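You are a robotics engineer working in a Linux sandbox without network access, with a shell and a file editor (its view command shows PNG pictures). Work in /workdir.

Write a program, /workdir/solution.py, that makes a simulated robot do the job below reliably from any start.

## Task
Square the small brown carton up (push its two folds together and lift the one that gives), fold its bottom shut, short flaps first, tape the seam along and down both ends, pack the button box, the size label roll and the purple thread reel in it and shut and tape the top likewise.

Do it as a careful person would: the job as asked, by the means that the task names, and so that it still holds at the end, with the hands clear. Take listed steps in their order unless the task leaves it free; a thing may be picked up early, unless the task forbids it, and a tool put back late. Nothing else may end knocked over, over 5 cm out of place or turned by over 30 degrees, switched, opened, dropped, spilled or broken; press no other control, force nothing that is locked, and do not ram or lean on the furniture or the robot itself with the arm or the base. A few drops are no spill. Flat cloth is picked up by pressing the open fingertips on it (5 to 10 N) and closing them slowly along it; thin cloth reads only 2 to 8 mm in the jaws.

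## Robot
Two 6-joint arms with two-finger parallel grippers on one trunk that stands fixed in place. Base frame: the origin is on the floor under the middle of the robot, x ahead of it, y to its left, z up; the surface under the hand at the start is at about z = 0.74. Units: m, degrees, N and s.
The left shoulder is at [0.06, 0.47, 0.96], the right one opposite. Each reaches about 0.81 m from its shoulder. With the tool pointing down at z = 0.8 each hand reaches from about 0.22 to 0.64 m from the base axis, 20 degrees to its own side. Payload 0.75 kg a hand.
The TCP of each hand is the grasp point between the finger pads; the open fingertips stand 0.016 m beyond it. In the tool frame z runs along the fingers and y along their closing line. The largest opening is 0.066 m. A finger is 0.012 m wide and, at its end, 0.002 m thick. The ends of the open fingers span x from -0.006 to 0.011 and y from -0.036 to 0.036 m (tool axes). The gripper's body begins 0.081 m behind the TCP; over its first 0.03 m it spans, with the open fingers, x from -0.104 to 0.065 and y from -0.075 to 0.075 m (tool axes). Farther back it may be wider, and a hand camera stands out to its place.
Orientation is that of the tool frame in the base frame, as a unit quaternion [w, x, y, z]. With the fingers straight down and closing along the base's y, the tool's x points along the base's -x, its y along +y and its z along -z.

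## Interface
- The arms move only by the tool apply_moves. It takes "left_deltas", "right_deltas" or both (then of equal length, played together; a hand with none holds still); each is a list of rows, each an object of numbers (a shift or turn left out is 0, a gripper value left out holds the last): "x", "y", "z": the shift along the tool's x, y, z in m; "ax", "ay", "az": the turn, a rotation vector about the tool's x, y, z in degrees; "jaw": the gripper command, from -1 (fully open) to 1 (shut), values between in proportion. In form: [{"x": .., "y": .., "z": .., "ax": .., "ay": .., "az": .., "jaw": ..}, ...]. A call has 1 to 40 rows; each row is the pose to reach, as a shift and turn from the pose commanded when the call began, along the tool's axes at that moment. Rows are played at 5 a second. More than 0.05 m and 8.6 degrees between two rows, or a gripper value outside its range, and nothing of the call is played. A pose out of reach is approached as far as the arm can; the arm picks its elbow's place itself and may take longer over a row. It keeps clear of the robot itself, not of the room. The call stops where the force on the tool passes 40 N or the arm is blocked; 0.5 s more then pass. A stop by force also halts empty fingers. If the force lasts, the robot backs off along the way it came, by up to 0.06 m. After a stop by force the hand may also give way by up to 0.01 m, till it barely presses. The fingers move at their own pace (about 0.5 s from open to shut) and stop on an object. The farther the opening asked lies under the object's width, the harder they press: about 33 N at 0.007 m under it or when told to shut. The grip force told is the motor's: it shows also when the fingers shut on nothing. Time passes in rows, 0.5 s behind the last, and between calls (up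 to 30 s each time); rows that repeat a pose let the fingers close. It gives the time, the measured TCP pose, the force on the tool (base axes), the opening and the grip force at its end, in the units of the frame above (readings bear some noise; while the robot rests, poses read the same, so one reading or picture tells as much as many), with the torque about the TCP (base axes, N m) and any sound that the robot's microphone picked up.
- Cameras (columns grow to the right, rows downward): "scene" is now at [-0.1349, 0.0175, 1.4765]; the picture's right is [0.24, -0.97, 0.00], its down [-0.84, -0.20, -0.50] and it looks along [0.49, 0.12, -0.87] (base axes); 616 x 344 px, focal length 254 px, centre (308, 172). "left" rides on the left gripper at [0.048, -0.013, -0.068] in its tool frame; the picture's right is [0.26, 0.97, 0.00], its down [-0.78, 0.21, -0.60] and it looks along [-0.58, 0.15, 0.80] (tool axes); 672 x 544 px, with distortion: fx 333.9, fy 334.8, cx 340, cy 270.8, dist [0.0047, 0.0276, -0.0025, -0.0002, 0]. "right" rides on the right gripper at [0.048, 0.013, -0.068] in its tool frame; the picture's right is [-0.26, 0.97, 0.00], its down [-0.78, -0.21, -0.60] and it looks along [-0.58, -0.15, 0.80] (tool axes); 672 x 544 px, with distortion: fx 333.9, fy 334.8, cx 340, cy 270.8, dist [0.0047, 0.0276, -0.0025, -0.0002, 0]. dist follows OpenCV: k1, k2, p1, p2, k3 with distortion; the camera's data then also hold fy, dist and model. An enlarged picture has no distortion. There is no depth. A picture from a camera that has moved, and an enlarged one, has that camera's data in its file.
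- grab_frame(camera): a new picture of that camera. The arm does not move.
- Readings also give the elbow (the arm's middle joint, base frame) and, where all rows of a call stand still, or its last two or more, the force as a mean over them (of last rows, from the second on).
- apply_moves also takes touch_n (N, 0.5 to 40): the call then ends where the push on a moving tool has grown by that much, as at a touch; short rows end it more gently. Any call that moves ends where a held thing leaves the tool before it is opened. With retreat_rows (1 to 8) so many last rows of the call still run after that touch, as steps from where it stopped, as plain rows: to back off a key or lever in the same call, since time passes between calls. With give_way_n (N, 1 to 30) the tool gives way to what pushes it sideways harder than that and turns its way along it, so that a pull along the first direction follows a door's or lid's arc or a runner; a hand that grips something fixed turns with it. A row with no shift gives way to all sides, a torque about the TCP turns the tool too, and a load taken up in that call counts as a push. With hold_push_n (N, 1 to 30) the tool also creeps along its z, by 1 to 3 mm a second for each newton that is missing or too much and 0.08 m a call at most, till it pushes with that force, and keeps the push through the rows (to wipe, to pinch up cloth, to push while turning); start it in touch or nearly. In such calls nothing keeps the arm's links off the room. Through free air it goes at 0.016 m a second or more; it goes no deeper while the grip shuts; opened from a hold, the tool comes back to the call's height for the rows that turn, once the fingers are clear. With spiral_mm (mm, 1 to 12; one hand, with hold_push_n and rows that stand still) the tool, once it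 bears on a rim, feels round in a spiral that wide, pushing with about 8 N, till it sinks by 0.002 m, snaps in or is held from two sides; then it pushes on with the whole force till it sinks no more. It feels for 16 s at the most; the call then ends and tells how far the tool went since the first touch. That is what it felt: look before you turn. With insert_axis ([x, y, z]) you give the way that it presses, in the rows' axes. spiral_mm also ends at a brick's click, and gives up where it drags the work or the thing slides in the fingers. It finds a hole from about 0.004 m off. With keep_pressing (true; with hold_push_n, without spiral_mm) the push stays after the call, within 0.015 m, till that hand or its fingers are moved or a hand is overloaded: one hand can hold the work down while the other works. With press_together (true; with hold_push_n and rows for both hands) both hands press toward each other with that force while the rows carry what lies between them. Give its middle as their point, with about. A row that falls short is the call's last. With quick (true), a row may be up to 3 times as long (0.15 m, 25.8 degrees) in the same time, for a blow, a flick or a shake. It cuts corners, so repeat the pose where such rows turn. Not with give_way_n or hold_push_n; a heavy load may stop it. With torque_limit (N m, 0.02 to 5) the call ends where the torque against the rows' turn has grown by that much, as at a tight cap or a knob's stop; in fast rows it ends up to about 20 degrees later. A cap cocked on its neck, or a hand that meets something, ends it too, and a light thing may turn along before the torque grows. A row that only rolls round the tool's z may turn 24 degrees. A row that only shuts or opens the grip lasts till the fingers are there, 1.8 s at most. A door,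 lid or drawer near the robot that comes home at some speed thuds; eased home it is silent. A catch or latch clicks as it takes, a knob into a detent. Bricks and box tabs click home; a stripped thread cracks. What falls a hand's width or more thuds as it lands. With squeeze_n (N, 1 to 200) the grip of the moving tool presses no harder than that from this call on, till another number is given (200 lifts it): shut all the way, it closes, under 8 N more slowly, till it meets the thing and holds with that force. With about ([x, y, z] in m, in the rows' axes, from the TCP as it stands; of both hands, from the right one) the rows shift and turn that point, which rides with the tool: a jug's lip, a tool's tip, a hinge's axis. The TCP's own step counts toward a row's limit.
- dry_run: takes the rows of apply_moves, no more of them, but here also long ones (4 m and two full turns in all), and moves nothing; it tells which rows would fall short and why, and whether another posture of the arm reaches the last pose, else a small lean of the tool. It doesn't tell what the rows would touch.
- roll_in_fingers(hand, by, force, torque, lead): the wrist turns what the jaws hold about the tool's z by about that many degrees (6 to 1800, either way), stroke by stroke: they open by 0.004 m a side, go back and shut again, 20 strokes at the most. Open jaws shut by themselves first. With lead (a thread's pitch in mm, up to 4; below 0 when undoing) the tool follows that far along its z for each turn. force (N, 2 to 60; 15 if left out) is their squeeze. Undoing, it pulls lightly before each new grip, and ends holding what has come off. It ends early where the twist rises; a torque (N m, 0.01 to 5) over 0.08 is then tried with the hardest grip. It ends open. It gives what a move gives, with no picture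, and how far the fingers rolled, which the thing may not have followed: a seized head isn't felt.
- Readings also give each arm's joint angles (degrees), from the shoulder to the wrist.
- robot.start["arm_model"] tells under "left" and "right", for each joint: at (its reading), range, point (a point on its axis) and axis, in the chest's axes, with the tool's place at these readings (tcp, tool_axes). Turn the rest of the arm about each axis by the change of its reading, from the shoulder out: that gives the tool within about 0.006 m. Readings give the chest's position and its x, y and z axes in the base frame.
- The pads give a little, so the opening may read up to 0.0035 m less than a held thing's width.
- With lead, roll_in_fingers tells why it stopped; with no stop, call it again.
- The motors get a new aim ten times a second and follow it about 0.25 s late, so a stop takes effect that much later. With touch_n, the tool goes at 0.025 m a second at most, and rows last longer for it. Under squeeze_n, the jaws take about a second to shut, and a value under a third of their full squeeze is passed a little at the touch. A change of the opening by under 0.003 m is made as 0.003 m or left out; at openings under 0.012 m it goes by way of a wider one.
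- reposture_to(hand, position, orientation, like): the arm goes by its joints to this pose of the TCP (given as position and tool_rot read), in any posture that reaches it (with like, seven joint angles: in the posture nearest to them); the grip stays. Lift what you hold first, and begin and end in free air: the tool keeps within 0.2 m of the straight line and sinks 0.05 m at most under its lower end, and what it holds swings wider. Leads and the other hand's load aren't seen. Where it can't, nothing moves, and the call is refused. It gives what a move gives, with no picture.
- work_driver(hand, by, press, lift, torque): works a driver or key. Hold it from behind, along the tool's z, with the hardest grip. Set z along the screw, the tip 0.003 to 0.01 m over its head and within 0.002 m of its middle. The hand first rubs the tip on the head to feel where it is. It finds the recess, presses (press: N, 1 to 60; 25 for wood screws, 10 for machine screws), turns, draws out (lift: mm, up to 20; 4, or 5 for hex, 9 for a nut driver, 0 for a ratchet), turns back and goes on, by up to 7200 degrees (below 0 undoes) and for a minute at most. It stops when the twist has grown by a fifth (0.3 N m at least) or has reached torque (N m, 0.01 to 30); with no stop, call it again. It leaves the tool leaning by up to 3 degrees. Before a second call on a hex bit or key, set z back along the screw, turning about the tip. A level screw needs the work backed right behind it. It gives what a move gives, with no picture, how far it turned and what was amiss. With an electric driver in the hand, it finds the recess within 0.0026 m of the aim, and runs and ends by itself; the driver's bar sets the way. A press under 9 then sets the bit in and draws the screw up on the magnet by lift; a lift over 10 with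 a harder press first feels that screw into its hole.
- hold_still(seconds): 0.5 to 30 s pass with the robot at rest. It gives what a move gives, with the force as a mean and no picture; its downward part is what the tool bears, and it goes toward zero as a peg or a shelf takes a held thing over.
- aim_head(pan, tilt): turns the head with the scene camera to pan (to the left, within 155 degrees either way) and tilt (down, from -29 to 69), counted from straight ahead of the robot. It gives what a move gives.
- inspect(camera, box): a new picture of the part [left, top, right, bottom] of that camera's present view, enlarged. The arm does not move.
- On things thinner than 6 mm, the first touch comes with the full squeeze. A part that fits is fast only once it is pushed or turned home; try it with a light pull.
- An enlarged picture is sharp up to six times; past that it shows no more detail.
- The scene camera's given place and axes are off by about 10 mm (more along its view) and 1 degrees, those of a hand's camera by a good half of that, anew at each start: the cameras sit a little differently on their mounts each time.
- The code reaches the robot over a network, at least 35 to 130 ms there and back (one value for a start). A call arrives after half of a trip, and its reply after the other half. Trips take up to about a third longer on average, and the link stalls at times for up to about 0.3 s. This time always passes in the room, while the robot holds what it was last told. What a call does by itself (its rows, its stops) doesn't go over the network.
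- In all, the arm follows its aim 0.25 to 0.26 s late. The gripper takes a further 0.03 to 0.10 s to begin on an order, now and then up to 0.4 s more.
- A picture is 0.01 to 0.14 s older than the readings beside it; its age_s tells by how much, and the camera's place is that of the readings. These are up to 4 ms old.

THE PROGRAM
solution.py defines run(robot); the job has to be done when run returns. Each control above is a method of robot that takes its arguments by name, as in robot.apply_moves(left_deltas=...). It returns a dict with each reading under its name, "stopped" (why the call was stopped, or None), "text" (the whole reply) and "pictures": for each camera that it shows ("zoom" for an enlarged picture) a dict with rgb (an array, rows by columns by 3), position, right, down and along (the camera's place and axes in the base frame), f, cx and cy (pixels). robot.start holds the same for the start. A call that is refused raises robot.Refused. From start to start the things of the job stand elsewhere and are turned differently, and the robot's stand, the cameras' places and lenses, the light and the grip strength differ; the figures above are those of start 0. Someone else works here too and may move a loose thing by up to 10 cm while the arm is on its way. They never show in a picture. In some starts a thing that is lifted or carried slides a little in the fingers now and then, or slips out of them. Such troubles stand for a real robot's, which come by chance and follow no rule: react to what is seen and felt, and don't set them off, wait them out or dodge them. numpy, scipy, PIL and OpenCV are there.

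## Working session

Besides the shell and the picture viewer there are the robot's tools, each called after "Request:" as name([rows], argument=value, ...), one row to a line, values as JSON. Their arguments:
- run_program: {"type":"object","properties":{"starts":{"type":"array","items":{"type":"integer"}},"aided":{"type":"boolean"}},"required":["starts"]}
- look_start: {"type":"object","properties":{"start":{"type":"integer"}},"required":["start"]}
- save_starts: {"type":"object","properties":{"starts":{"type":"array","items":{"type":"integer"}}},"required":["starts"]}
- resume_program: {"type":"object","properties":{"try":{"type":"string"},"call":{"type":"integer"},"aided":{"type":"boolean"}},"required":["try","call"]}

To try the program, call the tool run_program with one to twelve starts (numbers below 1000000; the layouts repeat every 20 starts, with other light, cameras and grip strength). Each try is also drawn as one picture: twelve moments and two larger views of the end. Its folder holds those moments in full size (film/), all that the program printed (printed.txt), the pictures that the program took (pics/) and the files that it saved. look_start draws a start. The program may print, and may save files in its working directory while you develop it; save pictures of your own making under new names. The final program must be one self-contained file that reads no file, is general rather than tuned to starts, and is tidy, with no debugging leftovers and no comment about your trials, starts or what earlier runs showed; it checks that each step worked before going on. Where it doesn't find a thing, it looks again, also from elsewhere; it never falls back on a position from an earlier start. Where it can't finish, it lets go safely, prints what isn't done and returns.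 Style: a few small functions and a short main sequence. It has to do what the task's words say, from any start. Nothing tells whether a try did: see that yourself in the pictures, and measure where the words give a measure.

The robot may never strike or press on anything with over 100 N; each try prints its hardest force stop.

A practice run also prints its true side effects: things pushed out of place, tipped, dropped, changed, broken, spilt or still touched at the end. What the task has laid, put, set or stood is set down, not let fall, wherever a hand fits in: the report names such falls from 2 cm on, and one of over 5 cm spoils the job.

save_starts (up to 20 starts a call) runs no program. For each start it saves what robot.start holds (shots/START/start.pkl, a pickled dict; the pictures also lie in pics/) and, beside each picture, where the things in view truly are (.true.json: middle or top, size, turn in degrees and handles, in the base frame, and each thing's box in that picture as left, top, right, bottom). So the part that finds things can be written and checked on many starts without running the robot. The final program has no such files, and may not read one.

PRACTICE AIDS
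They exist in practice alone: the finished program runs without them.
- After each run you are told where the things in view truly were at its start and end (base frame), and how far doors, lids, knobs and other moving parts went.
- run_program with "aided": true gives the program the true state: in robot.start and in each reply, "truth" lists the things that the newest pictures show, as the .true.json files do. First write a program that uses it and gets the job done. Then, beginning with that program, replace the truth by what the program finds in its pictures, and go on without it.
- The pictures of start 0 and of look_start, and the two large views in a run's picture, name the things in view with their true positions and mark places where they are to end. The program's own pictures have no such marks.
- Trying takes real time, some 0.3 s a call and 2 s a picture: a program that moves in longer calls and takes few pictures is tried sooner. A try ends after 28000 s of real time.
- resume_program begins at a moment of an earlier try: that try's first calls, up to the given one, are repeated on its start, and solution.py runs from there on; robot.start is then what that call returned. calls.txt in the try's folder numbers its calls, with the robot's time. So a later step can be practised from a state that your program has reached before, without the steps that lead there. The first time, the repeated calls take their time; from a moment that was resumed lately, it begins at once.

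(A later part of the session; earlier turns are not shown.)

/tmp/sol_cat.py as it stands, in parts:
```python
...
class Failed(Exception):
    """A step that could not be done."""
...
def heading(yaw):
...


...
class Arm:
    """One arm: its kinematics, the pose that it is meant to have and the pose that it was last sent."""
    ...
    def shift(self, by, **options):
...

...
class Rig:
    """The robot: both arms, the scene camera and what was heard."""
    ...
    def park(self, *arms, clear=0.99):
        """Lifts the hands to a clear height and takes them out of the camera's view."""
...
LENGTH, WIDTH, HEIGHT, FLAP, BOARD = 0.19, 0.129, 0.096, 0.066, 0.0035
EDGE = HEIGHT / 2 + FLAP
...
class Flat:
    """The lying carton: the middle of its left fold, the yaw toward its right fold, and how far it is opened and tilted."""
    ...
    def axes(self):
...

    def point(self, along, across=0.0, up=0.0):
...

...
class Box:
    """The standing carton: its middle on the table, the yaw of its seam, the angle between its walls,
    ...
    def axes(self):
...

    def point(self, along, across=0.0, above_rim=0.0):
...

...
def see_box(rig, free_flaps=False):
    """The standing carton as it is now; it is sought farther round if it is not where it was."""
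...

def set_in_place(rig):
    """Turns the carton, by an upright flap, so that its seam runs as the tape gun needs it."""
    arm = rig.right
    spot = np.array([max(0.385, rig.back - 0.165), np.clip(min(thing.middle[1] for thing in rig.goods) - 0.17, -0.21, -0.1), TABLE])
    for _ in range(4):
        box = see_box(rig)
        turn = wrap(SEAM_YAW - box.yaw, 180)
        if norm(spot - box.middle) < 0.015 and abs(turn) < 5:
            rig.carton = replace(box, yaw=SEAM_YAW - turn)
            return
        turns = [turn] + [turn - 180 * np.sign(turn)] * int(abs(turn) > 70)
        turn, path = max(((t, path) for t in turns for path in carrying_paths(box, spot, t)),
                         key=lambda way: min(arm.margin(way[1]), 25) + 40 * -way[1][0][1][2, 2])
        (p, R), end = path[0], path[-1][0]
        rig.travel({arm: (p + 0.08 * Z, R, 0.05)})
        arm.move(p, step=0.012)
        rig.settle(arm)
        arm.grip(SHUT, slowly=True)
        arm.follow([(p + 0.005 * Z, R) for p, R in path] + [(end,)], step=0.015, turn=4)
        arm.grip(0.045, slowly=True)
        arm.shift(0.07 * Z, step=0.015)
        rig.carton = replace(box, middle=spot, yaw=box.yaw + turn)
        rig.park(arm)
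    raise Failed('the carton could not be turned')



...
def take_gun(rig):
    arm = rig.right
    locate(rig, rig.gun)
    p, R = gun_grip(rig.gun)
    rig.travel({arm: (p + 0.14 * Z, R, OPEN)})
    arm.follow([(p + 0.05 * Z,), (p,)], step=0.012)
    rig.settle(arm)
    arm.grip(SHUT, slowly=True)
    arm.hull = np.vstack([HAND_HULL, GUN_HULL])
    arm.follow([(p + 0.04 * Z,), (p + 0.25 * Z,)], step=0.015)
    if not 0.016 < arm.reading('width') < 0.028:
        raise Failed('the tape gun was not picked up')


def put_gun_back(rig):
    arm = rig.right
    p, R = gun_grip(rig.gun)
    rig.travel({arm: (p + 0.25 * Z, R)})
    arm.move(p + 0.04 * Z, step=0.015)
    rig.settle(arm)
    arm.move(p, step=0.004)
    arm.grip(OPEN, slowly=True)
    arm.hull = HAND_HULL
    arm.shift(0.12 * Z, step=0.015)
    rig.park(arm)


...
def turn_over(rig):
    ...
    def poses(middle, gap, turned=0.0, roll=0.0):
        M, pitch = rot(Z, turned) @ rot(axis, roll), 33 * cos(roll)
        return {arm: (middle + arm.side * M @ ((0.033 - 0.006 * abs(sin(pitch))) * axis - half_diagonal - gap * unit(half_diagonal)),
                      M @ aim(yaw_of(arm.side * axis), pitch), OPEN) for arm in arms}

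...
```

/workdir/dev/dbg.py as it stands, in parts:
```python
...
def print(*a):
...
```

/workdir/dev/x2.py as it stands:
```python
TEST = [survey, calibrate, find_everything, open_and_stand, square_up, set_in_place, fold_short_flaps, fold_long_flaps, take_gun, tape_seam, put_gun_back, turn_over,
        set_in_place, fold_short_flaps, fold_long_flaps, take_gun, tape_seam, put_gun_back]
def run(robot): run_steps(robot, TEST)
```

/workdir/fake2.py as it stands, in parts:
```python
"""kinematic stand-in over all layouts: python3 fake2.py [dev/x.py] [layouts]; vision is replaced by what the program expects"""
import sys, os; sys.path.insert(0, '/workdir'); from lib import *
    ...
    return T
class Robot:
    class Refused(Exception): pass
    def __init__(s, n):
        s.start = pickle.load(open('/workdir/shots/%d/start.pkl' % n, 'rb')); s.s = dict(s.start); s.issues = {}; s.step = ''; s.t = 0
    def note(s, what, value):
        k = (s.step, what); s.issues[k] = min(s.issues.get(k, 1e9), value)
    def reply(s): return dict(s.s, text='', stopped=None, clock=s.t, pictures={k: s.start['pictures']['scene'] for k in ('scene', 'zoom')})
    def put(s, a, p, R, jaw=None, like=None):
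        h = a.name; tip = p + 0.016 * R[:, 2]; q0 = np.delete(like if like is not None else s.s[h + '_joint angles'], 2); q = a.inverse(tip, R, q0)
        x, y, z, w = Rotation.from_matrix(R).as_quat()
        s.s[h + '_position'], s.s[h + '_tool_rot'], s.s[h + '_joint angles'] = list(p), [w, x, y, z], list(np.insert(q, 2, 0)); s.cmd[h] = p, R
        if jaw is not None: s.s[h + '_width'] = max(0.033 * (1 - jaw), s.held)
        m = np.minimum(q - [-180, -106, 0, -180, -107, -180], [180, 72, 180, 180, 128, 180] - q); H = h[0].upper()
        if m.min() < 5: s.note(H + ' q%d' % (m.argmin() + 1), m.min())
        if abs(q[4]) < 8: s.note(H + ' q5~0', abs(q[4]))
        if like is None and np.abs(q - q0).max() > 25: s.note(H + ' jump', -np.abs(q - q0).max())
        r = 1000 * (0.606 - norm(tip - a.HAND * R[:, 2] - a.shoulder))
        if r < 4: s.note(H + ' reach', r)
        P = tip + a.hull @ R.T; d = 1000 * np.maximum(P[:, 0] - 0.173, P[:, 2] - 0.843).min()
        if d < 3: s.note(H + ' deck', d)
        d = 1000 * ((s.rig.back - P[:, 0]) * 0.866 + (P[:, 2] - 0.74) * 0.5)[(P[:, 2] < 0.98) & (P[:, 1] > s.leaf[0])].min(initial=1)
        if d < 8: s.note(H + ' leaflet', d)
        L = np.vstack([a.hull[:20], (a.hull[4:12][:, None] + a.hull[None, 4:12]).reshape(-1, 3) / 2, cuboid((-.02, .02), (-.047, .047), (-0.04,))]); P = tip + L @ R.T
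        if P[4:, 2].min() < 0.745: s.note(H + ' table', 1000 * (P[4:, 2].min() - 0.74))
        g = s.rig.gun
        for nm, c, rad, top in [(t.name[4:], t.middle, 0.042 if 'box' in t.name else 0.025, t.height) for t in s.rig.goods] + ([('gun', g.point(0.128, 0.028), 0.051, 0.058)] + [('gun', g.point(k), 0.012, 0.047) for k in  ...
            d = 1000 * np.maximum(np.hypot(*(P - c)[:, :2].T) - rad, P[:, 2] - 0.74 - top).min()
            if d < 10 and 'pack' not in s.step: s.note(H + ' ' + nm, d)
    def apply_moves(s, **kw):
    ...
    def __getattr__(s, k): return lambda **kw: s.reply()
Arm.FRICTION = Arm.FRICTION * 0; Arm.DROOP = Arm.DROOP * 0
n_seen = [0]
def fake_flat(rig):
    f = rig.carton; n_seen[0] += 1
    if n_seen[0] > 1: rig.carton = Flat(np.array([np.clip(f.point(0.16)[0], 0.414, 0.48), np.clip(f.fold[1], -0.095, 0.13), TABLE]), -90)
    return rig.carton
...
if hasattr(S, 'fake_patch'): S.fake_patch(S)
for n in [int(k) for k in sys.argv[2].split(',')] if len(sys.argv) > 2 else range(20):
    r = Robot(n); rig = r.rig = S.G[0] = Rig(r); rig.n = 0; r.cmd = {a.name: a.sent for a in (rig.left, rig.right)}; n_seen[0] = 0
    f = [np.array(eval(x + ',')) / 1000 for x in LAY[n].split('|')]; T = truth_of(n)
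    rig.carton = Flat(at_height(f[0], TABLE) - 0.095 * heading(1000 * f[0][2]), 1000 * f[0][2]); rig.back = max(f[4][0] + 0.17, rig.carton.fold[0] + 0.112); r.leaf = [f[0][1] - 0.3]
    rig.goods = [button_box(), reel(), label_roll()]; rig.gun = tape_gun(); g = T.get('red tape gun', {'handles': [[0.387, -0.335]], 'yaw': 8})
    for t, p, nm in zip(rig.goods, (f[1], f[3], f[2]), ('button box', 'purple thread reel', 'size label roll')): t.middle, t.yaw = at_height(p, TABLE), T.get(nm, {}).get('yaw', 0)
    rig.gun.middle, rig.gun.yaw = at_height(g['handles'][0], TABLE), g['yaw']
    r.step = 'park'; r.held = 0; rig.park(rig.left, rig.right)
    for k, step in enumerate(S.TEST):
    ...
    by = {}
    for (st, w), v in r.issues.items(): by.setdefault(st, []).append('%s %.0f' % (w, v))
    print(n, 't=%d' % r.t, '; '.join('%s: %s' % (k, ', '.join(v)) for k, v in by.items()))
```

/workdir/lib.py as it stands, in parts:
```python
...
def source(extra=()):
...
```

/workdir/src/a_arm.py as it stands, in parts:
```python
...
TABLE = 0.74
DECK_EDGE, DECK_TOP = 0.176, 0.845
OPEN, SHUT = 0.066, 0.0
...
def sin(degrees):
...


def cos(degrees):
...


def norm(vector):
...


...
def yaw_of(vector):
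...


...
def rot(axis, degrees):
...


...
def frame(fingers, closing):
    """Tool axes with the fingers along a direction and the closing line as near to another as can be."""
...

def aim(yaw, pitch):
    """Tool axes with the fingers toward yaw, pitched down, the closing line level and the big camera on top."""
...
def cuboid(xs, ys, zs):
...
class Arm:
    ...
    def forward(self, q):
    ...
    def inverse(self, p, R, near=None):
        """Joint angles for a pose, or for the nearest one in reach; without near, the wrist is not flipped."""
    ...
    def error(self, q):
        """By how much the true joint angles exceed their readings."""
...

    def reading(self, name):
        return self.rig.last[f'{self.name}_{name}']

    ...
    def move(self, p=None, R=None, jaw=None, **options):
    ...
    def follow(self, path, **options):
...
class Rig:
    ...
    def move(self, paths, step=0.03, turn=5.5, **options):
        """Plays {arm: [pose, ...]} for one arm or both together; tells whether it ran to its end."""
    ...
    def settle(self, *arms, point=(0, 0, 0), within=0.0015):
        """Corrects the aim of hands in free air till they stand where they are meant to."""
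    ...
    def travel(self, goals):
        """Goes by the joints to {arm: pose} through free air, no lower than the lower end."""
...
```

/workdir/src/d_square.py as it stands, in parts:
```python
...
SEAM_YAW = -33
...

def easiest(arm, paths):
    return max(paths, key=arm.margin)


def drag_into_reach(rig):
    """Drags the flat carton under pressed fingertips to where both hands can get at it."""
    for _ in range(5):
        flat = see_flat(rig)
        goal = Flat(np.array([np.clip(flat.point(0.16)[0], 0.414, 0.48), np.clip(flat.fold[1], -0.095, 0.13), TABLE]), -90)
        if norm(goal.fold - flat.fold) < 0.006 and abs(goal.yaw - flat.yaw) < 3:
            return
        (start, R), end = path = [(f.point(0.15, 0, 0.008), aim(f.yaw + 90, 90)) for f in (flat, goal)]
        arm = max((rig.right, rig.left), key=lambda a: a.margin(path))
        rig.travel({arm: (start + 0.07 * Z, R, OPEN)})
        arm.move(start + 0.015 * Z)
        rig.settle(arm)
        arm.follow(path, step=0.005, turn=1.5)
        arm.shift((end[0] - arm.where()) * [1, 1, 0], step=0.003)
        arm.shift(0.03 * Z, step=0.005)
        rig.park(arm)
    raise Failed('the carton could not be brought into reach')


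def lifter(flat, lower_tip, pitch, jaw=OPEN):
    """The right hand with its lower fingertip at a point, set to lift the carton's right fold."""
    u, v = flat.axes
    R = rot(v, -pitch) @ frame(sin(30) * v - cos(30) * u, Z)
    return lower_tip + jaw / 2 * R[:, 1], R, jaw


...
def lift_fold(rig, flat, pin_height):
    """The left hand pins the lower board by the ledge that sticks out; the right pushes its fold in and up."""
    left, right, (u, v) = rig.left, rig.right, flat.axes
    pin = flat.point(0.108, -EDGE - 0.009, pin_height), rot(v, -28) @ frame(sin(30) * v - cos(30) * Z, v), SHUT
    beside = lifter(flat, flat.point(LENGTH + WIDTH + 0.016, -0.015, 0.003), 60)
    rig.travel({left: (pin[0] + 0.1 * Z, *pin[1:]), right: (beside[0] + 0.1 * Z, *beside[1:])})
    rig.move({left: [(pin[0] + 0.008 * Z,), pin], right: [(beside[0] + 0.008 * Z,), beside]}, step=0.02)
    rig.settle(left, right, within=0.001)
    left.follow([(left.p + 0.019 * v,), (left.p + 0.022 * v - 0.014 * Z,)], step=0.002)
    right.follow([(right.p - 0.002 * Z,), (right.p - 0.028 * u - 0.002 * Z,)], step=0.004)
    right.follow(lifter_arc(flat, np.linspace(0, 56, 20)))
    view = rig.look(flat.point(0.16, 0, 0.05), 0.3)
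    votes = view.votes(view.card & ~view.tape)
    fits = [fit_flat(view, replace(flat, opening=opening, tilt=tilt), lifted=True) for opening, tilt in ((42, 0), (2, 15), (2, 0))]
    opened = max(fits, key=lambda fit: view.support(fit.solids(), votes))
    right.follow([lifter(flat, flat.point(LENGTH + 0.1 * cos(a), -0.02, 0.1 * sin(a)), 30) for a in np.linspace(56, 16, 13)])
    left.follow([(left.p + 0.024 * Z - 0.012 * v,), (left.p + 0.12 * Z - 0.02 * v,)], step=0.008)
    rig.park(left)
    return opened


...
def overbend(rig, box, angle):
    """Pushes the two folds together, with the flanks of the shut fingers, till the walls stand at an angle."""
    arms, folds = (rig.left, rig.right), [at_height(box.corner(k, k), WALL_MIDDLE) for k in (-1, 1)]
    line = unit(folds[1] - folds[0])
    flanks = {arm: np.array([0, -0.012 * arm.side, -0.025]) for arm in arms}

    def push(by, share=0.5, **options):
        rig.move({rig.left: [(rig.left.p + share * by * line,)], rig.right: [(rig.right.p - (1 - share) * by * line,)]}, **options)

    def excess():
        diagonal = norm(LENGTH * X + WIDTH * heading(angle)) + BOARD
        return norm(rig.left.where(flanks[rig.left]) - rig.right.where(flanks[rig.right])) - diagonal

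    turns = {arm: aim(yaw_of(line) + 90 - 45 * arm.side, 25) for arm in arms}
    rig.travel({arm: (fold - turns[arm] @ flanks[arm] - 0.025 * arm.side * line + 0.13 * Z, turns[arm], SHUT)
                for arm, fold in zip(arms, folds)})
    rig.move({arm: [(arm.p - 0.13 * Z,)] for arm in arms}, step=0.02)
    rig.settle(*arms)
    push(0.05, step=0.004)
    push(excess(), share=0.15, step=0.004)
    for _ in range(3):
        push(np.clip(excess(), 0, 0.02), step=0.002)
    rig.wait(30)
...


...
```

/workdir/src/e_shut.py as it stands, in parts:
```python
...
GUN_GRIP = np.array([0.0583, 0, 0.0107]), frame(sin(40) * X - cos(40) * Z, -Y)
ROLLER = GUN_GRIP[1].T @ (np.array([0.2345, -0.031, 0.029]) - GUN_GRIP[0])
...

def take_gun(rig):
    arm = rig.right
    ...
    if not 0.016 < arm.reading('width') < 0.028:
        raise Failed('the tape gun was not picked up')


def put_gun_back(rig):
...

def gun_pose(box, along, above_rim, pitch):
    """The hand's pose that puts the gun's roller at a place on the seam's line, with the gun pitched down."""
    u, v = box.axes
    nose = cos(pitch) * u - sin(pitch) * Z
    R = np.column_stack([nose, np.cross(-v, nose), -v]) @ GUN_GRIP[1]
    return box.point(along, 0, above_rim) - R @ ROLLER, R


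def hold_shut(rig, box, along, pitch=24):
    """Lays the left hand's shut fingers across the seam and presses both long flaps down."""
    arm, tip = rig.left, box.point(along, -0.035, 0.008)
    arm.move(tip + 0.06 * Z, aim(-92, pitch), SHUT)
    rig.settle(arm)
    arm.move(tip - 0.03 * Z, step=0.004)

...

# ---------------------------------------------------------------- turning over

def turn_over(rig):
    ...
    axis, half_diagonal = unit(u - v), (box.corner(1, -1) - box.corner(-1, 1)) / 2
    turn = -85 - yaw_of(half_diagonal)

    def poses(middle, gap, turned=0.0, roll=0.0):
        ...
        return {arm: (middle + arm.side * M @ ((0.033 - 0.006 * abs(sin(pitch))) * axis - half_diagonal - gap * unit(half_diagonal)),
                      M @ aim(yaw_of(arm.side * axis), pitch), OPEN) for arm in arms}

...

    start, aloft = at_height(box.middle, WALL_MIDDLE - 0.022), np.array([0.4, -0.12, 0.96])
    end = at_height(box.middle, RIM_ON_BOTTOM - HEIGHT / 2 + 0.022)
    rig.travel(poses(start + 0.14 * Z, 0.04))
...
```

```bash
cd /workdir && python3 - <<'E'
s = open('fake2.py').read()
s = s.replace("cuboid((-.02, .02), (-.047, .047), (-0.04,))", "cuboid((-.02, .02), (-.014 - a.jaw / 2, .014 + a.jaw / 2), (-0.04,))")
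s = s.replace("{'handles': [[0.387, -0.335]], 'yaw': 8})", "{'handles': [[f[4][0] - 0.005, f[0][1] - 0.335]], 'yaw': 8})")
s = s.replace("r.leaf = [f[0][1] - 0.3]", "pass").replace("    r.step = 'park';", "    r.leaf = [rig.gun.middle[1] + 0.14]; r.step = 'park';")
s = s.replace("Flat(np.array([np.clip(f.point(0.16)[0], 0.414, 0.48), np.clip(f.fold[1], -0.095, 0.13), TABLE]), -90)", "flat_place(rig, f)")
open('fake2.py', 'w').write(s)
s = open('src/a_arm.py').read()
s = s.replace('''    def reading(self, name):''', '''    def deck_room(self, p, R):
        """How far the hand keeps off the robot's deck, as the robot itself reckons it."""
        q = self.inverse(p, R)
        p, R = self.forward(q - self.error(q))
        corners = p + self.hull @ R.T
        return np.maximum(corners[:, 0] - DECK_EDGE, corners[:, 2] - DECK_TOP).min()

    def reading(self, name):''')
open('src/a_arm.py', 'w').write(s)
s = open('src/d_square.py').read()
s = s.replace('''def drag_into_reach(rig):''', '''def pin(flat, height):
    """The left hand's pose just short of the ledge by which the lower board sticks out."""
    v = flat.axes[1]
    return flat.point(0.108, -EDGE - 0.007, height), rot(v, -28) @ frame(sin(27) * v - cos(27) * Z, v)


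def flat_place(rig, flat):
    """The nearest place where the flat carton lies clear of the deck and the gun and in both hands' reach."""
    y = np.clip(flat.fold[1], max(-0.095, rig.gun.middle[1] + 0.445), 0.13)
    least_x = 0.41 - rig.left.deck_room(*pin(Flat(np.array([0.41, y, TABLE]), -90), 0.01))
    return Flat(np.array([np.clip(flat.point(0.16)[0], least_x + 0.004, 0.48), y, TABLE]), -90)


def drag_into_reach(rig):''')
s = s.replace('''        goal = Flat(np.array([np.clip(flat.point(0.16)[0], 0.414, 0.48), np.clip(flat.fold[1], -0.095, 0.13), TABLE]), -90)
        if norm(goal.fold - flat.fold) < 0.006 and abs(goal.yaw - flat.yaw) < 3:
''', '''        goal = flat_place(rig, flat)
        if norm(goal.fold - flat.fold) < 0.015 and abs(goal.yaw - flat.yaw) < 5 and rig.left.deck_room(*pin(flat, 0.01)) > 0:
''')
s = s.replace('''    pin = flat.point(0.108, -EDGE - 0.009, pin_height), rot(v, -28) @ frame(sin(30) * v - cos(30) * Z, v), SHUT
    beside = lifter(flat, flat.point(LENGTH + WIDTH + 0.016, -0.015, 0.003), 60)
    rig.travel({left: (pin[0] + 0.1 * Z, *pin[1:]), right: (beside[0] + 0.1 * Z, *beside[1:])})
    rig.move({left: [(pin[0] + 0.008 * Z,), pin], right: [(beside[0] + 0.008 * Z,), beside]}, step=0.02)
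    rig.settle(left, right, within=0.001)
    left.follow([(left.p + 0.019 * v,), (left.p + 0.022 * v - 0.014 * Z,)], step=0.002)
''', '''    ready = {left: (*pin(flat, pin_height), SHUT), right: lifter(flat, flat.point(LENGTH + WIDTH + 0.016, -0.015, 0.003), 60)}
    rig.travel({arm: (p + 0.12 * Z + 0.02 * v, R, jaw) for arm, (p, R, jaw) in ready.items()})
    rig.move({arm: [(p + 0.012 * Z + 0.003 * v,), (p,)] for arm, (p, _, _) in ready.items()}, step=0.02)
    rig.settle(left, right, within=0.001)
    left.follow([(left.p + 0.016 * v,), (left.p + 0.019 * v - 0.014 * Z,)], step=0.002)
''').replace("left.follow([(left.p + 0.024 * Z - 0.012 * v,), (left.p + 0.12 * Z - 0.02 * v,)], step=0.008)", "left.follow([(left.p + 0.022 * Z - 0.012 * v,), (left.p + 0.12 * Z - 0.016 * v,)], step=0.008)")
s = s.replace('''def easiest(arm, paths):
    return max(paths, key=arm.margin)


''', '')
open('src/d_square.py', 'w').write(s)
s = open('src/e_shut.py').read()
s = s.replace("M @ aim(yaw_of(arm.side * axis), pitch), OPEN)", "M @ aim(yaw_of(arm.side * axis), pitch) @ rot(Z, 180), OPEN)").replace("turn = -85 - yaw_of(half_diagonal)", "turn = -80 - yaw_of(axis)")
s = s.replace("WALL_MIDDLE - 0.022), np.array([0.4, -0.12, 0.96])", "WALL_MIDDLE - 0.02), np.array([0.42, -0.12, 0.95])").replace("HEIGHT / 2 + 0.022)", "HEIGHT / 2 + 0.02)")
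open('src/e_shut.py', 'w').write(s)
E
python3 fake2.py dev/x2.py 0,1,2,3,5,6,7,9,11,12,13,15,17
```

```text
0 t=856 10put_gun_back: R jump -28; 11turn_over: R gun 5; 16tape_seam: L q2 3; 17put_gun_back: R jump -28
1 t=884 4square_up: R q6 4; 8take_gun: R q5~0 4, R jump -53; 9tape_seam: L reach 4; 10put_gun_back: R q5~0 4, R jump -57; 11turn_over: R gun 3; 15take_gun: R q5~0 4, R jump -53; 16tape_seam: R leaflet -8, L q2 -2, L reach 4; 17put_gun_back: R q5~0 4, R jump -57
2 t=864 4square_up: R q6 0; 8take_gun: R q5~0 6, R jump -35; 10put_gun_back: R q5~0 6, R jump -44; 11turn_over: R gun 2; 14fold_long_flaps: R q5~0 8; 15take_gun: R q5~0 6, R jump -35; 16tape_seam: R leaflet -8; 17put_gun_back: R q5~0 6, R jump -44
3 t=886 4square_up: R q6 5; 8take_gun: R q5~0 6, R jump -38; 9tape_seam: L reach 4, L q2 1; 10put_gun_back: R q5~0 6, R jump -47; 11turn_over: R gun 4; 15take_gun: R q5~0 6, R jump -38; 16tape_seam: R leaflet -8, L q2 -3, L reach 4; 17put_gun_back: R q5~0 6, R jump -47
5 t=875 9tape_seam: L reach 4, L q2 1; 10put_gun_back: R jump -28; 11turn_over: R gun 4; 16tape_seam: R leaflet -8, L q2 -5, L reach 4; 17put_gun_back: R jump -28
6 t=901 4square_up: L q5~0 3, L q6 4; 8take_gun: R q5~0 4, R jump -38; 9tape_seam: L reach 4, L q2 1; 10put_gun_back: R q5~0 4, R jump -41; 11turn_over: R gun 5; 15take_gun: R q5~0 4, R jump -38; 16tape_seam: L q2 -5, L reach 4; 17put_gun_back: R q5~0 4, R jump -41
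7 t=838 3open_and_stand: R q5~0 2, R jump -78, R q4 -9, R gun 8; 4square_up: L q6 0, L q4 -2, R q6 0, R q4 -4; 11turn_over: R gun 10
9 t=855 3open_and_stand: R q5~0 5, R jump -45, R q4 -2; 4square_up: L q6 0, L q4 -8, R q6 0; 11turn_over: R gun 5
11 t=856 3open_and_stand: R gun 8; 4square_up: L q6 0, L q4 -2; 8take_gun: R q5~0 7; 9tape_seam: L reach 4, L q2 1; 10put_gun_back: R q5~0 7; 11turn_over: R gun 5; 13fold_short_flaps: R q2 2; 15take_gun: R q5~0 7; 16tape_seam: L q2 -5, L reach 4; 17put_gun_back: R q5~0 7
12 t=866 3open_and_stand: L reach 4, L q2 -5; 7fold_long_flaps: L reach 4; 9tape_seam: L reach 4, L q2 1; 14fold_long_flaps: L q2 1, L reach 4; 16tape_seam: L q2 -4, L reach 4
13 t=870 3open_and_stand: L reach 4, L q2 -5; 9tape_seam: L reach 4, L q2 1; 11turn_over: R gun 5, L thread reel 2; 16tape_seam: R leaflet -8, L q2 -4, L reach 4
15 t=921 4square_up: R q6 3; 8take_gun: R q5~0 2, R jump -89, R q4 -34; 9tape_seam: R q4 -2, R q5~0 0; 10put_gun_back: R q5~0 0, R q6 -174, R jump -89; 11turn_over: R gun 5; 15take_gun: R q5~0 2, R jump -89, R q4 -34; 16tape_seam: R q4 -2, R q5~0 0, R leaflet -8; 17put_gun_back: R q5~0 0, R q6 -174, R jump -89
17 t=910 4square_up: L q5~0 6, L q6 4; 8take_gun: R q5~0 1, R jump -84, R q4 3, R q6 4; 9tape_seam: L reach 4, L q2 1; 10put_gun_back: R q6 4, R q5~0 0, R jump -80, R q4 -43; 11turn_over: R gun 5, L thread reel 1; 15take_gun: R q5~0 1, R jump -84, R q4 3, R q6 4; 16tape_seam: L q2 -3, L reach 4; 17put_gun_back: R q6 4, R q5~0 0, R jump -80, R q4 -43
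```

```bash
cd /workdir && python3 - <<'E'
s = open('fake2.py').read()
s = s.replace("k = (s.step, what);", """f = sys._getframe()
        names = []
        while f and (f.f_code.co_filename != '/tmp/sol_cat.py' or f.f_lineno < FIRST or f.f_code.co_name in ('_logged', 'go', 'roll', 'push')):
            names.append(f.f_code.co_name); f = f.f_back
        k = (s.step, what + ('@%s%d' % ('P' if 'park' in names else 'T' if 'travel' in names else '', f.f_lineno) if f else ''));""")
s = s.replace("class Robot:", "FIRST = [i for i, l in enumerate(source().split('\\n')) if '-- squaring up' in l][0]\nclass Robot:")
s = s.replace("        r = 1000 * (0.606 - norm(tip - a.HAND * R[:, 2] - a.shoulder))\n        if r < 4: s.note(H + ' reach', r)\n", "        r = 1000 * (0.602 - norm(a.p - a.HAND * a.R[:, 2] - a.shoulder))\n        if r < 4: s.note(H + ' reach', r)\n")
s = s.replace("        g = s.rig.gun\n", """        g = s.rig.gun; b = s.rig.carton
        if isinstance(b, Box) and s.travelling:
            Q = (np.vstack([P, tip + a.hull[20:] @ R.T]) - b.point(0)) @ rot(Z, b.yaw); top = FLAP * max(cos(min(b.long_flaps)), cos(min(b.short_flaps)))
            d = 1000 * np.max([np.abs(Q[:, 0]) - 0.097, np.abs(Q[:, 1]) - 0.068, Q[:, 2] - top], 0).min()
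            if d < 12 and b.angle > 60: s.note(H + ' BOX', d)
""").replace("Arm.FRICTION = ", """_tr = Rig.travel
def travel(self, *a, **k):
    self.robot.travelling = True; _tr(self, *a, **k); self.robot.travelling = False
Rig.travel = travel; Robot.travelling = False
Arm.FRICTION = """, 1)
open('fake2.py', 'w').write(s)
s = open('src/d_square.py').read()
s = s.replace('''def set_in_place(rig):''', '''def work_spot(rig):
    """Where the carton is folded and taped: in the left hand's reach, off the leaflet, and beside the goods if may be."""
    x = np.clip(rig.back - 0.165, 0.375, 0.44)
    beside_goods = min([thing.middle[1] - 0.17 for thing in rig.goods], default=0)
    return np.array([x, np.clip(beside_goods, 0.55 * x - 0.37, -0.1), TABLE])


def set_in_place(rig):''').replace('''    arm = rig.right
    spot = np.array([max(0.385, rig.back - 0.165), np.clip(min(thing.middle[1] for thing in rig.goods) - 0.17, -0.21, -0.1), TABLE])
''', '''    arm, spot = rig.right, work_spot(rig)
''')
open('src/d_square.py', 'w').write(s)
s = open('src/e_shut.py').read()
s = s.replace("33 * cos(roll)", "37 * cos(roll)").replace("WALL_MIDDLE - 0.02)", "WALL_MIDDLE - 0.018)").replace("HEIGHT / 2 + 0.02)", "HEIGHT / 2 + 0.018)")
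s = s.replace("rig.travel({arm: (p + 0.14 * Z, R, OPEN)})\n    arm.follow([(p + 0.05 * Z,), (p,)], step=0.012)", "rig.travel({arm: (p + 0.08 * Z, R, OPEN)})\n    arm.move(p, step=0.012)")
s = s.replace("arm.follow([(p + 0.04 * Z,), (p + 0.25 * Z,)], step=0.015)", "arm.move(p + 0.08 * Z, step=0.012)").replace("rig.travel({arm: (p + 0.25 * Z, R)})\n    arm.move(p + 0.04 * Z, step=0.015)", "rig.travel({arm: (p + 0.08 * Z, R)})\n    arm.move(p + 0.03 * Z, step=0.015)")
s = s.replace("    arm.shift(0.12 * Z, step=0.015)\n    rig.park(arm)", "    arm.shift(0.08 * Z, step=0.015)\n    rig.park(arm, clear=0)")
open('src/e_shut.py', 'w').write(s)
E
python3 fake2.py dev/x2.py 0,1,3,6,7,9,11,12,13,15,17; grep -n "def " /tmp/sol_cat.py | sed -n '/def pin/,/def log/p' | cut -d'(' -f1 | tr '\n' ' '
```

```text
0 t=844 9tape_seam: L reach@P1077 2; 11turn_over: L jump@1104 -38; 16tape_seam: L q2@1048 3, L q2@1076 3, L reach@P1077 2
1 t=880 4square_up: R q6@873 4, R q6@875 4, R q6@877 4; 9tape_seam: R leaflet@T1060 -9, L reach@P1077 -3; 10put_gun_back: R deck@T1025 -12, R BOX@T1025 -29, R leaflet@T1025 -8; 11turn_over: L jump@1104 -38; 16tape_seam: R leaflet@T1060 -10, R leaflet@1061 0, R leaflet@1063 3, L q2@1048 1, L q2@1076 2, L reach@P1077 -3; 17put_gun_back: R deck@T1025 -23, R BOX@T1025 7, R leaflet@T1025 -5
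3 t=884 4square_up: R q6@873 5, R q6@875 5, R q6@877 5; 9tape_seam: R leaflet@T1060 -11, L reach@1046 3, L reach@P1077 -6; 10put_gun_back: R deck@T1025 -15, R BOX@T1025 -33, R leaflet@T1025 -10; 11turn_over: L jump@1104 -38; 16tape_seam: R leaflet@T1060 -11, R leaflet@1061 0, R leaflet@1063 3, L q2@1048 -0, L q2@1076 0, L reach@P1077 -6; 17put_gun_back: R deck@T1025 -23, R BOX@T1025 6, R leaflet@T1025 -5
6 t=885 4square_up: L q5~0@T868 5, L q5~0@870 7, L q6@877 4, L q5~0@P879 3; 6fold_short_flaps: R reach@T950 0, R reach@P969 -6; 8take_gun: R q5~0@T1012 5, R q5~0@1013 7, R q5~0@1017 5; 9tape_seam: R q5~0@T1060 6, R leaflet@T1060 -3, L reach@1046 -20, L reach@1047 -20, L reach@1048 -12, L q2@1048 1, L q2@1076 2, L reach@1076 -17, L reach@P1077 -29; 10put_gun_back: R BOX@T1025 -33, R leaflet@T1025 -3, R q5~0@T1025 5, R q5~0@1026 7, R q5~0@1031 5, R q5~0@P1032 5; 11turn_over: L jump@1104 -38; 15take_gun: R q5~0@T1012 5, R q5~0@1013 7, R q5~0@1017 5; 16tape_seam: R q5~0@T1060 6, R leaflet@T1060 -4, L reach@1046 -13, L q2@1046 3, L q2@1047 3, L reach@1047 -13, L q2@1048 -5, L reach@1048 -15, L q2@1076 -4, L reach@1076 -12, L q2@P1077 4, L reach@P1077 -29; 17put_gun_back: R BOX@T1025 -1, R leaflet@T1025 -4, R q5~0@T1025 5, R q5~0@1026 7, R q5~0@1031 5, R q5~0@P1032 5
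7 t=824 3open_and_stand: R q5~0@T806 6, R q5~0@807 2, R jump@807 -78, R q4@807 3, R gun@807 8, R q4@810 -5, R gun@810 8, R q4@811 -9; 4square_up: L q6@870 4, L q6@872 2, L q6@873 0, L q4@873 -2, R q6@873 0, R q4@873 -4, L q4@875 -2, R q4@875 -4, L q4@877 -1, L q6@877 0, R q4@877 -3, R q6@877 0; 6fold_short_flaps: R reach@T950 2; 10put_gun_back: R BOX@T1025 7; 11turn_over: L jump@1104 -38
9 t=852 3open_and_stand: R q5~0@T806 7, R q5~0@807 5, R jump@807 -45, R q4@810 1, R q4@811 -2; 4square_up: L q6@T868 4, L q6@870 1, L q6@872 0, L q4@872 -3, L q4@873 -8, R q6@873 0, L q4@875 -8, R q6@875 0, L q4@877 -7, L q6@877 0, R q6@877 1, L q6@P879 4; 6fold_short_flaps: R reach@T950 2; 11turn_over: L jump@1104 -38
11 t=833 3open_and_stand: R gun@807 8, R gun@810 8; 4square_up: L q6@870 5, L q6@872 2, L q6@873 0, L q4@873 -2, L q4@875 -2, L q4@877 -1, L q6@877 0; 6fold_short_flaps: R reach@T950 0, R reach@951 -4, R reach@952 -4, R reach@953 -4, R reach@958 -0, R reach@965 3, R reach@P969 -21; 8take_gun: R q5~0@T1012 8, R q5~0@1017 8; 9tape_seam: L reach@1046 0, L reach@1076 3, L reach@P1077 -9; 10put_gun_back: R q5~0@T1025 8, R q5~0@1031 8, R q5~0@P1032 8; 11turn_over: L jump@1104 -38; 13fold_short_flaps: R reach@T950 -0, R reach@P969 2; 15take_gun: R q5~0@T1012 8, R q5~0@1017 8; 16tape_seam: L q2@1048 -2, L q2@1076 -1, L reach@P1077 -9; 17put_gun_back: R q5~0@T1025 8, R q5~0@1031 8, R q5~0@P1032 8
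12 t=880 park: L reach 3; 3open_and_stand: L reach@T806 0, L reach@807 1, L q2@807 -3, L q2@809 -5, L reach@809 -5, L q2@817 -5, L reach@817 -2, L reach@P818 -32; 9tape_seam: R leaflet@T1060 -6, L reach@1046 -12, L reach@1047 -12, L reach@1048 -4, L q2@1048 1, L q2@1076 2, L reach@1076 -9, L reach@P1077 -21; 10put_gun_back: R BOX@T1025 -49, R leaflet@T1025 -7; 11turn_over: L jump@1104 -38; 16tape_seam: R leaflet@T1060 -6, L reach@1046 -5, L q2@1046 3, L q2@1047 3, L reach@1047 -5, L q2@1048 -5, L reach@1048 -7, L q2@1076 -5, L reach@1076 -4, L q2@P1077 4, L reach@P1077 -21; 17put_gun_back: R BOX@T1025 -20, R leaflet@T1025 -7
13 t=876 park: L reach -4; 3open_and_stand: L reach@T806 0, L reach@807 1, L q2@807 -3, L q2@809 -5, L reach@809 -5, L q2@817 -5, L reach@817 -2, L reach@P818 -32; 9tape_seam: R leaflet@T1060 -22, L reach@1046 -8, L reach@1047 -8, L reach@1048 0, L q2@1048 1, L q2@1076 2, L reach@1076 -5, L reach@P1077 -17; 10put_gun_back: R BOX@T1025 -52, R leaflet@T1025 -24; 11turn_over: L jump@1104 -38, L thread reel@1106 4; 14fold_long_flaps: L thread reel@989 9; 16tape_seam: R leaflet@T1060 -21, R leaflet@1061 0, R leaflet@1063 3, L reach@1046 -1, L q2@1046 3, L q2@1048 -5, L reach@1048 -2, L q2@1076 -5, L reach@1076 -0, L q2@P1077 4, L reach@P1077 -17; 17put_gun_back: R deck@T1025 2, R BOX@T1025 -20, R leaflet@T1025 -23
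15 t=890 4square_up: R q6@873 3, R q6@875 3, R q6@877 4; 8take_gun: R q4@1013 4, R q4@1015 4, R q4@1017 4; 9tape_seam: R leaflet@T1060 -11; 10put_gun_back: R deck@T1025 -8, R BOX@T1025 -20, R leaflet@T1025 -7, R q4@1026 4, R q4@1028 4, R q4@1029 4, R q4@1031 4; 11turn_over: L jump@1104 -38; 14fold_long_flaps: R q5~0@989 7, R q5~0@991 7; 15take_gun: R q4@1013 4, R q4@1015 4, R q4@1017 4; 16tape_seam: R leaflet@T1060 -11, R leaflet@1061 0, R leaflet@1063 3; 17put_gun_back: R deck@T1025 -23, R leaflet@T1025 -9, R q4@1026 4, R q4@1028 4, R q4@1029 4, R q4@1031 4
17 t=896 4square_up: L q5~0@T868 7, L q6@877 4, L q6@P879 5, L q5~0@P879 6; 6fold_short_flaps: R reach@T950 0, R reach@P969 -12; 8take_gun: R q4@1013 3, R q4@1015 3, R q4@1017 4; 9tape_seam: L reach@1046 -2, L reach@1047 -2, L q2@1048 1, L q2@1076 1, L reach@1076 0, L reach@P1077 -11; 10put_gun_back: R BOX@T1025 -21, R q4@1026 4, R q4@1028 3, R q4@1029 3, R q4@1031 4; 11turn_over: L jump@1104 -38, L thread reel@1105 6, L thread reel@1106 7; 15take_gun: R q4@1013 3, R q4@1015 3, R q4@1017 4; 16tape_seam: L reach@1048 3, L q2@1048 -3, L q2@1076 -3, L reach@P1077 -11; 17put_gun_back: R deck@T1025 -14, R BOX@T1025 12, R q4@1026 4, R q4@1028 3, R q4@1029 3, R q4@1031 4
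757:def pin 763:def flat_place 770:def drag_into_reach 789:def lifter 796:def lifter_arc 802:def lift_fold 822:def stand_up 843:def open_and_stand 854:def overbend 860:    def push 863:    def excess 882:def square_up 893:def carrying_paths 901:def work_spot 908:def set_in_place 936:def fold_short_flap 943:    def pose 947:    def sweep 972:def fold_short_flaps 977:def fold_long_flaps 982:    def pose 1004:def gun_grip 1008:def take_gun 1022:def put_gun_back 1035:def gun_pose 1043:def hold_shut 1051:def tape_seam 1054:    def roll 1082:def turn_over 1089:    def poses 1094:    def go 1115:def log 
```

```bash
cd /workdir && python3 - <<'E'
s = open('fake2.py').read()
s = s.replace("""    by = {}
    for (st, w), v in r.issues.items(): by.setdefault(st, []).append('%s %.0f' % (w, v))
    print(n, 't=%d' % r.t, '; '.join('%s: %s' % (k, ', '.join(v)) for k, v in by.items()))
""", """    for (st, w), v in r.issues.items(): ALL.setdefault((st, w.split('@')[0]), []).append((v, n, w.split('@')[-1]))
print('t=%d' % r.t)
for (st, w), L in sorted(ALL.items(), key=lambda x: int(''.join(c for c in x[0][0] if c.isdigit()) or 0)):
    if w.endswith('reach'): L = [x for x in L if x[2][0] != 'P']
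    if L: print('%-20s %-14s %4.0f lay %d @%s | lays %s lines %s' % (st, w, *min(L), ','.join(map(str, sorted({x[1] for x in L}))), ','.join(sorted({x[2] for x in L}))))
""").replace("for n in [int(k)", "ALL = {}\nfor n in [int(k)").replace("if m.min() < 5:", "if m.min() < 3:").replace("if r < 4:", "if r < 0:").replace("if d < 10 and", "if d < 6 and")
open('fake2.py', 'w').write(s)
s = open('src/d_square.py').read()
s = s.replace("max(-0.095, rig.gun.middle[1] + 0.445), 0.13)", "max(-0.075, rig.gun.middle[1] + 0.445), 0.13)")
s = s.replace('''    u, v = flat.axes
    R = rot(v, -pitch) @ frame(sin(30) * v - cos(30) * u, Z)
''', '''    (u, v), slant = flat.axes, np.interp(flat.fold[1], [-0.02, 0.11], [30, 10])
    R = rot(v, -pitch) @ frame(sin(slant) * v - cos(slant) * u, Z)
''').replace("45 * arm.side, 25)", "45 * arm.side, 36)")
s = s.replace('''    x = np.clip(rig.back - 0.165, 0.375, 0.44)''', '''    x = np.clip(rig.back - 0.21, 0.375, 0.41)''').replace("0.55 * x - 0.37, -0.1)", "0.7 * x - 0.418, -0.11)")
open('src/d_square.py', 'w').write(s)
s = open('src/e_shut.py').read()
s = s.replace('''def take_gun(rig):''', '''def gun_pose(box, along, above_rim, pitch):
    """The hand's pose that puts the gun's roller at a place on the seam's line, with the gun pitched down."""
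    u, v = box.axes
    nose = cos(pitch) * u - sin(pitch) * Z
    R = np.column_stack([nose, np.cross(-v, nose), -v]) @ GUN_GRIP[1]
    return box.point(along, 0, above_rim) - R @ ROLLER, R


def gun_aloft(rig):
    """The pose by way of which the gun is carried to the carton and back."""
    return gun_pose(Box(np.array([0.45, rig.gun.middle[1] + 0.03, TABLE]), SEAM_YAW), 0, 0.04, 65)


def take_gun(rig):''')
a = s.index('def gun_pose', s.index('def put_gun_back')); b = s.index('def hold_shut')
s = s[:a] + s[b:]
s = s.replace('''        raise Failed('the tape gun was not picked up')
''', '''        raise Failed('the tape gun was not picked up')
    rig.travel({arm: gun_aloft(rig)})
''').replace('''    rig.travel({arm: (p + 0.08 * Z, R)})
''', '''    arm.move(*gun_aloft(rig))
    rig.travel({arm: (p + 0.08 * Z, R)})
''')
a = s.index('def hold_shut'); b = s.index('# ---------------------------------------------------------------- turning over')
s = s[:a] + '''def hold_down(rig, tip, R, jaw):
    """Presses the left fingertips on the carton's top."""
    rig.travel({rig.left: (tip + 0.065 * Z, R, jaw)})
    rig.settle(rig.left)
    rig.left.move(tip - 0.022 * Z, step=0.004)


def let_up(rig):
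    rig.left.shift(0.07 * Z, step=0.005)
    rig.left.shift(0.12 * heading(115))


def tape_seam(rig):
    arm, box = rig.right, see_box(rig, free_flaps=True)

    def roll(*places, step=0.004):
        arm.follow([gun_pose(box, *place) for place in places], step=step, turn=2.5)

    hold_down(rig, box.point(-0.055, 0, 0.006), aim(-80, 38), OPEN)
    box = rig.carton = replace(box, long_flaps=(90, 90))
    arm.move(*gun_pose(box, 0.128, 0.05, 80))
    roll((0.128, -0.048, 85), step=0.012)
    rig.settle(arm, point=ROLLER)
    roll((0.09, -0.048, 85))
    roll((0.09, -0.008, 88))
    roll((0.098, 0.014, 90), (0.08, 0.014, 90), (0.06, 0.005, 92))
    roll((-0.01, 0.005, 100))
    let_up(rig)
    roll((-0.005, 0.005, 45))
    hold_down(rig, box.point(0.062, 0.005, 0.006), aim(-92, 24), SHUT)
    roll((-0.102, 0.005, 42))
    roll((-0.108, -0.003, 42), (-0.104, -0.014, 42), (-0.09, -0.02, 42), step=0.003)
    roll((-0.087, -0.033, 42), (-0.087, -0.053, 42))
    roll((-0.112, -0.053, 42), (-0.115, -0.07, 48), (-0.115, -0.07, 58), (-0.118, -0.07, 70))
    let_up(rig)
    rig.park(rig.left, clear=0)
    roll((-0.14, -0.06, 70), (-0.14, 0.06, 65), step=0.012)


''' + s[b:]
open('src/e_shut.py', 'w').write(s)
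E
python3 fake2.py dev/x2.py
```

```text
t=827
park                 L reach          -4 lay 13 @L reach | lays 13 lines L reach
3open_and_stand      R gun            -5 lay 9 @833 | lays 2,7,9,11,19 lines 816,826,833,835,836
3open_and_stand      L q2              2 lay 12 @809 | lays 12,13 lines 809,817
4square_up           L q5~0            1 lay 9 @P879 | lays 0,2,6,7,9,11,17,18,19 lines 870,872,873,875,877,P879,T868
4square_up           L jump          -89 lay 6 @P879 | lays 0,2,4,6,7,9,11,15,17,18,19 lines 870,P879
4square_up           R q6              0 lay 7 @877 | lays 2,7,9 lines 873,875,877
4square_up           R jump          -57 lay 7 @P879 | lays 2,7,9 lines P879
4square_up           L q6              0 lay 7 @873 | lays 7,11,19 lines 873,877
4square_up           L q4             -7 lay 19 @875 | lays 7,11,19 lines 873,875,877
4square_up           R q4             -8 lay 7 @875 | lays 7 lines 873,875,877
4square_up           R q5~0            5 lay 7 @P879 | lays 7,9 lines P879
8take_gun            R BOX            -4 lay 1 @T1033 | lays 1,3,4,5,6,7,8,10,15,16,17,18 lines T1033
8take_gun            R q5~0            5 lay 6 @1030 | lays 6,11,19 lines 1026,1030,T1025,T1033
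9tape_seam           L reach          -0 lay 6 @1058 | lays 6 lines 1058
10put_gun_back       R q5~0            5 lay 6 @1046 | lays 6,11,19 lines 1041,1046,P1047,T1040
11turn_over          L jump          -38 lay 5 @1113 | lays 0,1,2,3,4,5,6,7,8,9,10,11,12,13,14,15,16,17,18,19 lines 1113
11turn_over          L thread reel     4 lay 13 @1115 | lays 13 lines 1115
14fold_long_flaps    R q5~0            8 lay 9 @989 | lays 2,4,7,9,10,15,18 lines 989,991
15take_gun           R q5~0            5 lay 6 @1030 | lays 6,11,19 lines 1026,1030,T1025,T1033
16tape_seam          L q2             -2 lay 6 @1054 | lays 1,3,5,6,8,12,13,14 lines 1054,1058
17put_gun_back       R q5~0            5 lay 6 @T1040 | lays 6,11,19 lines 1041,1046,P1047,T1040
```

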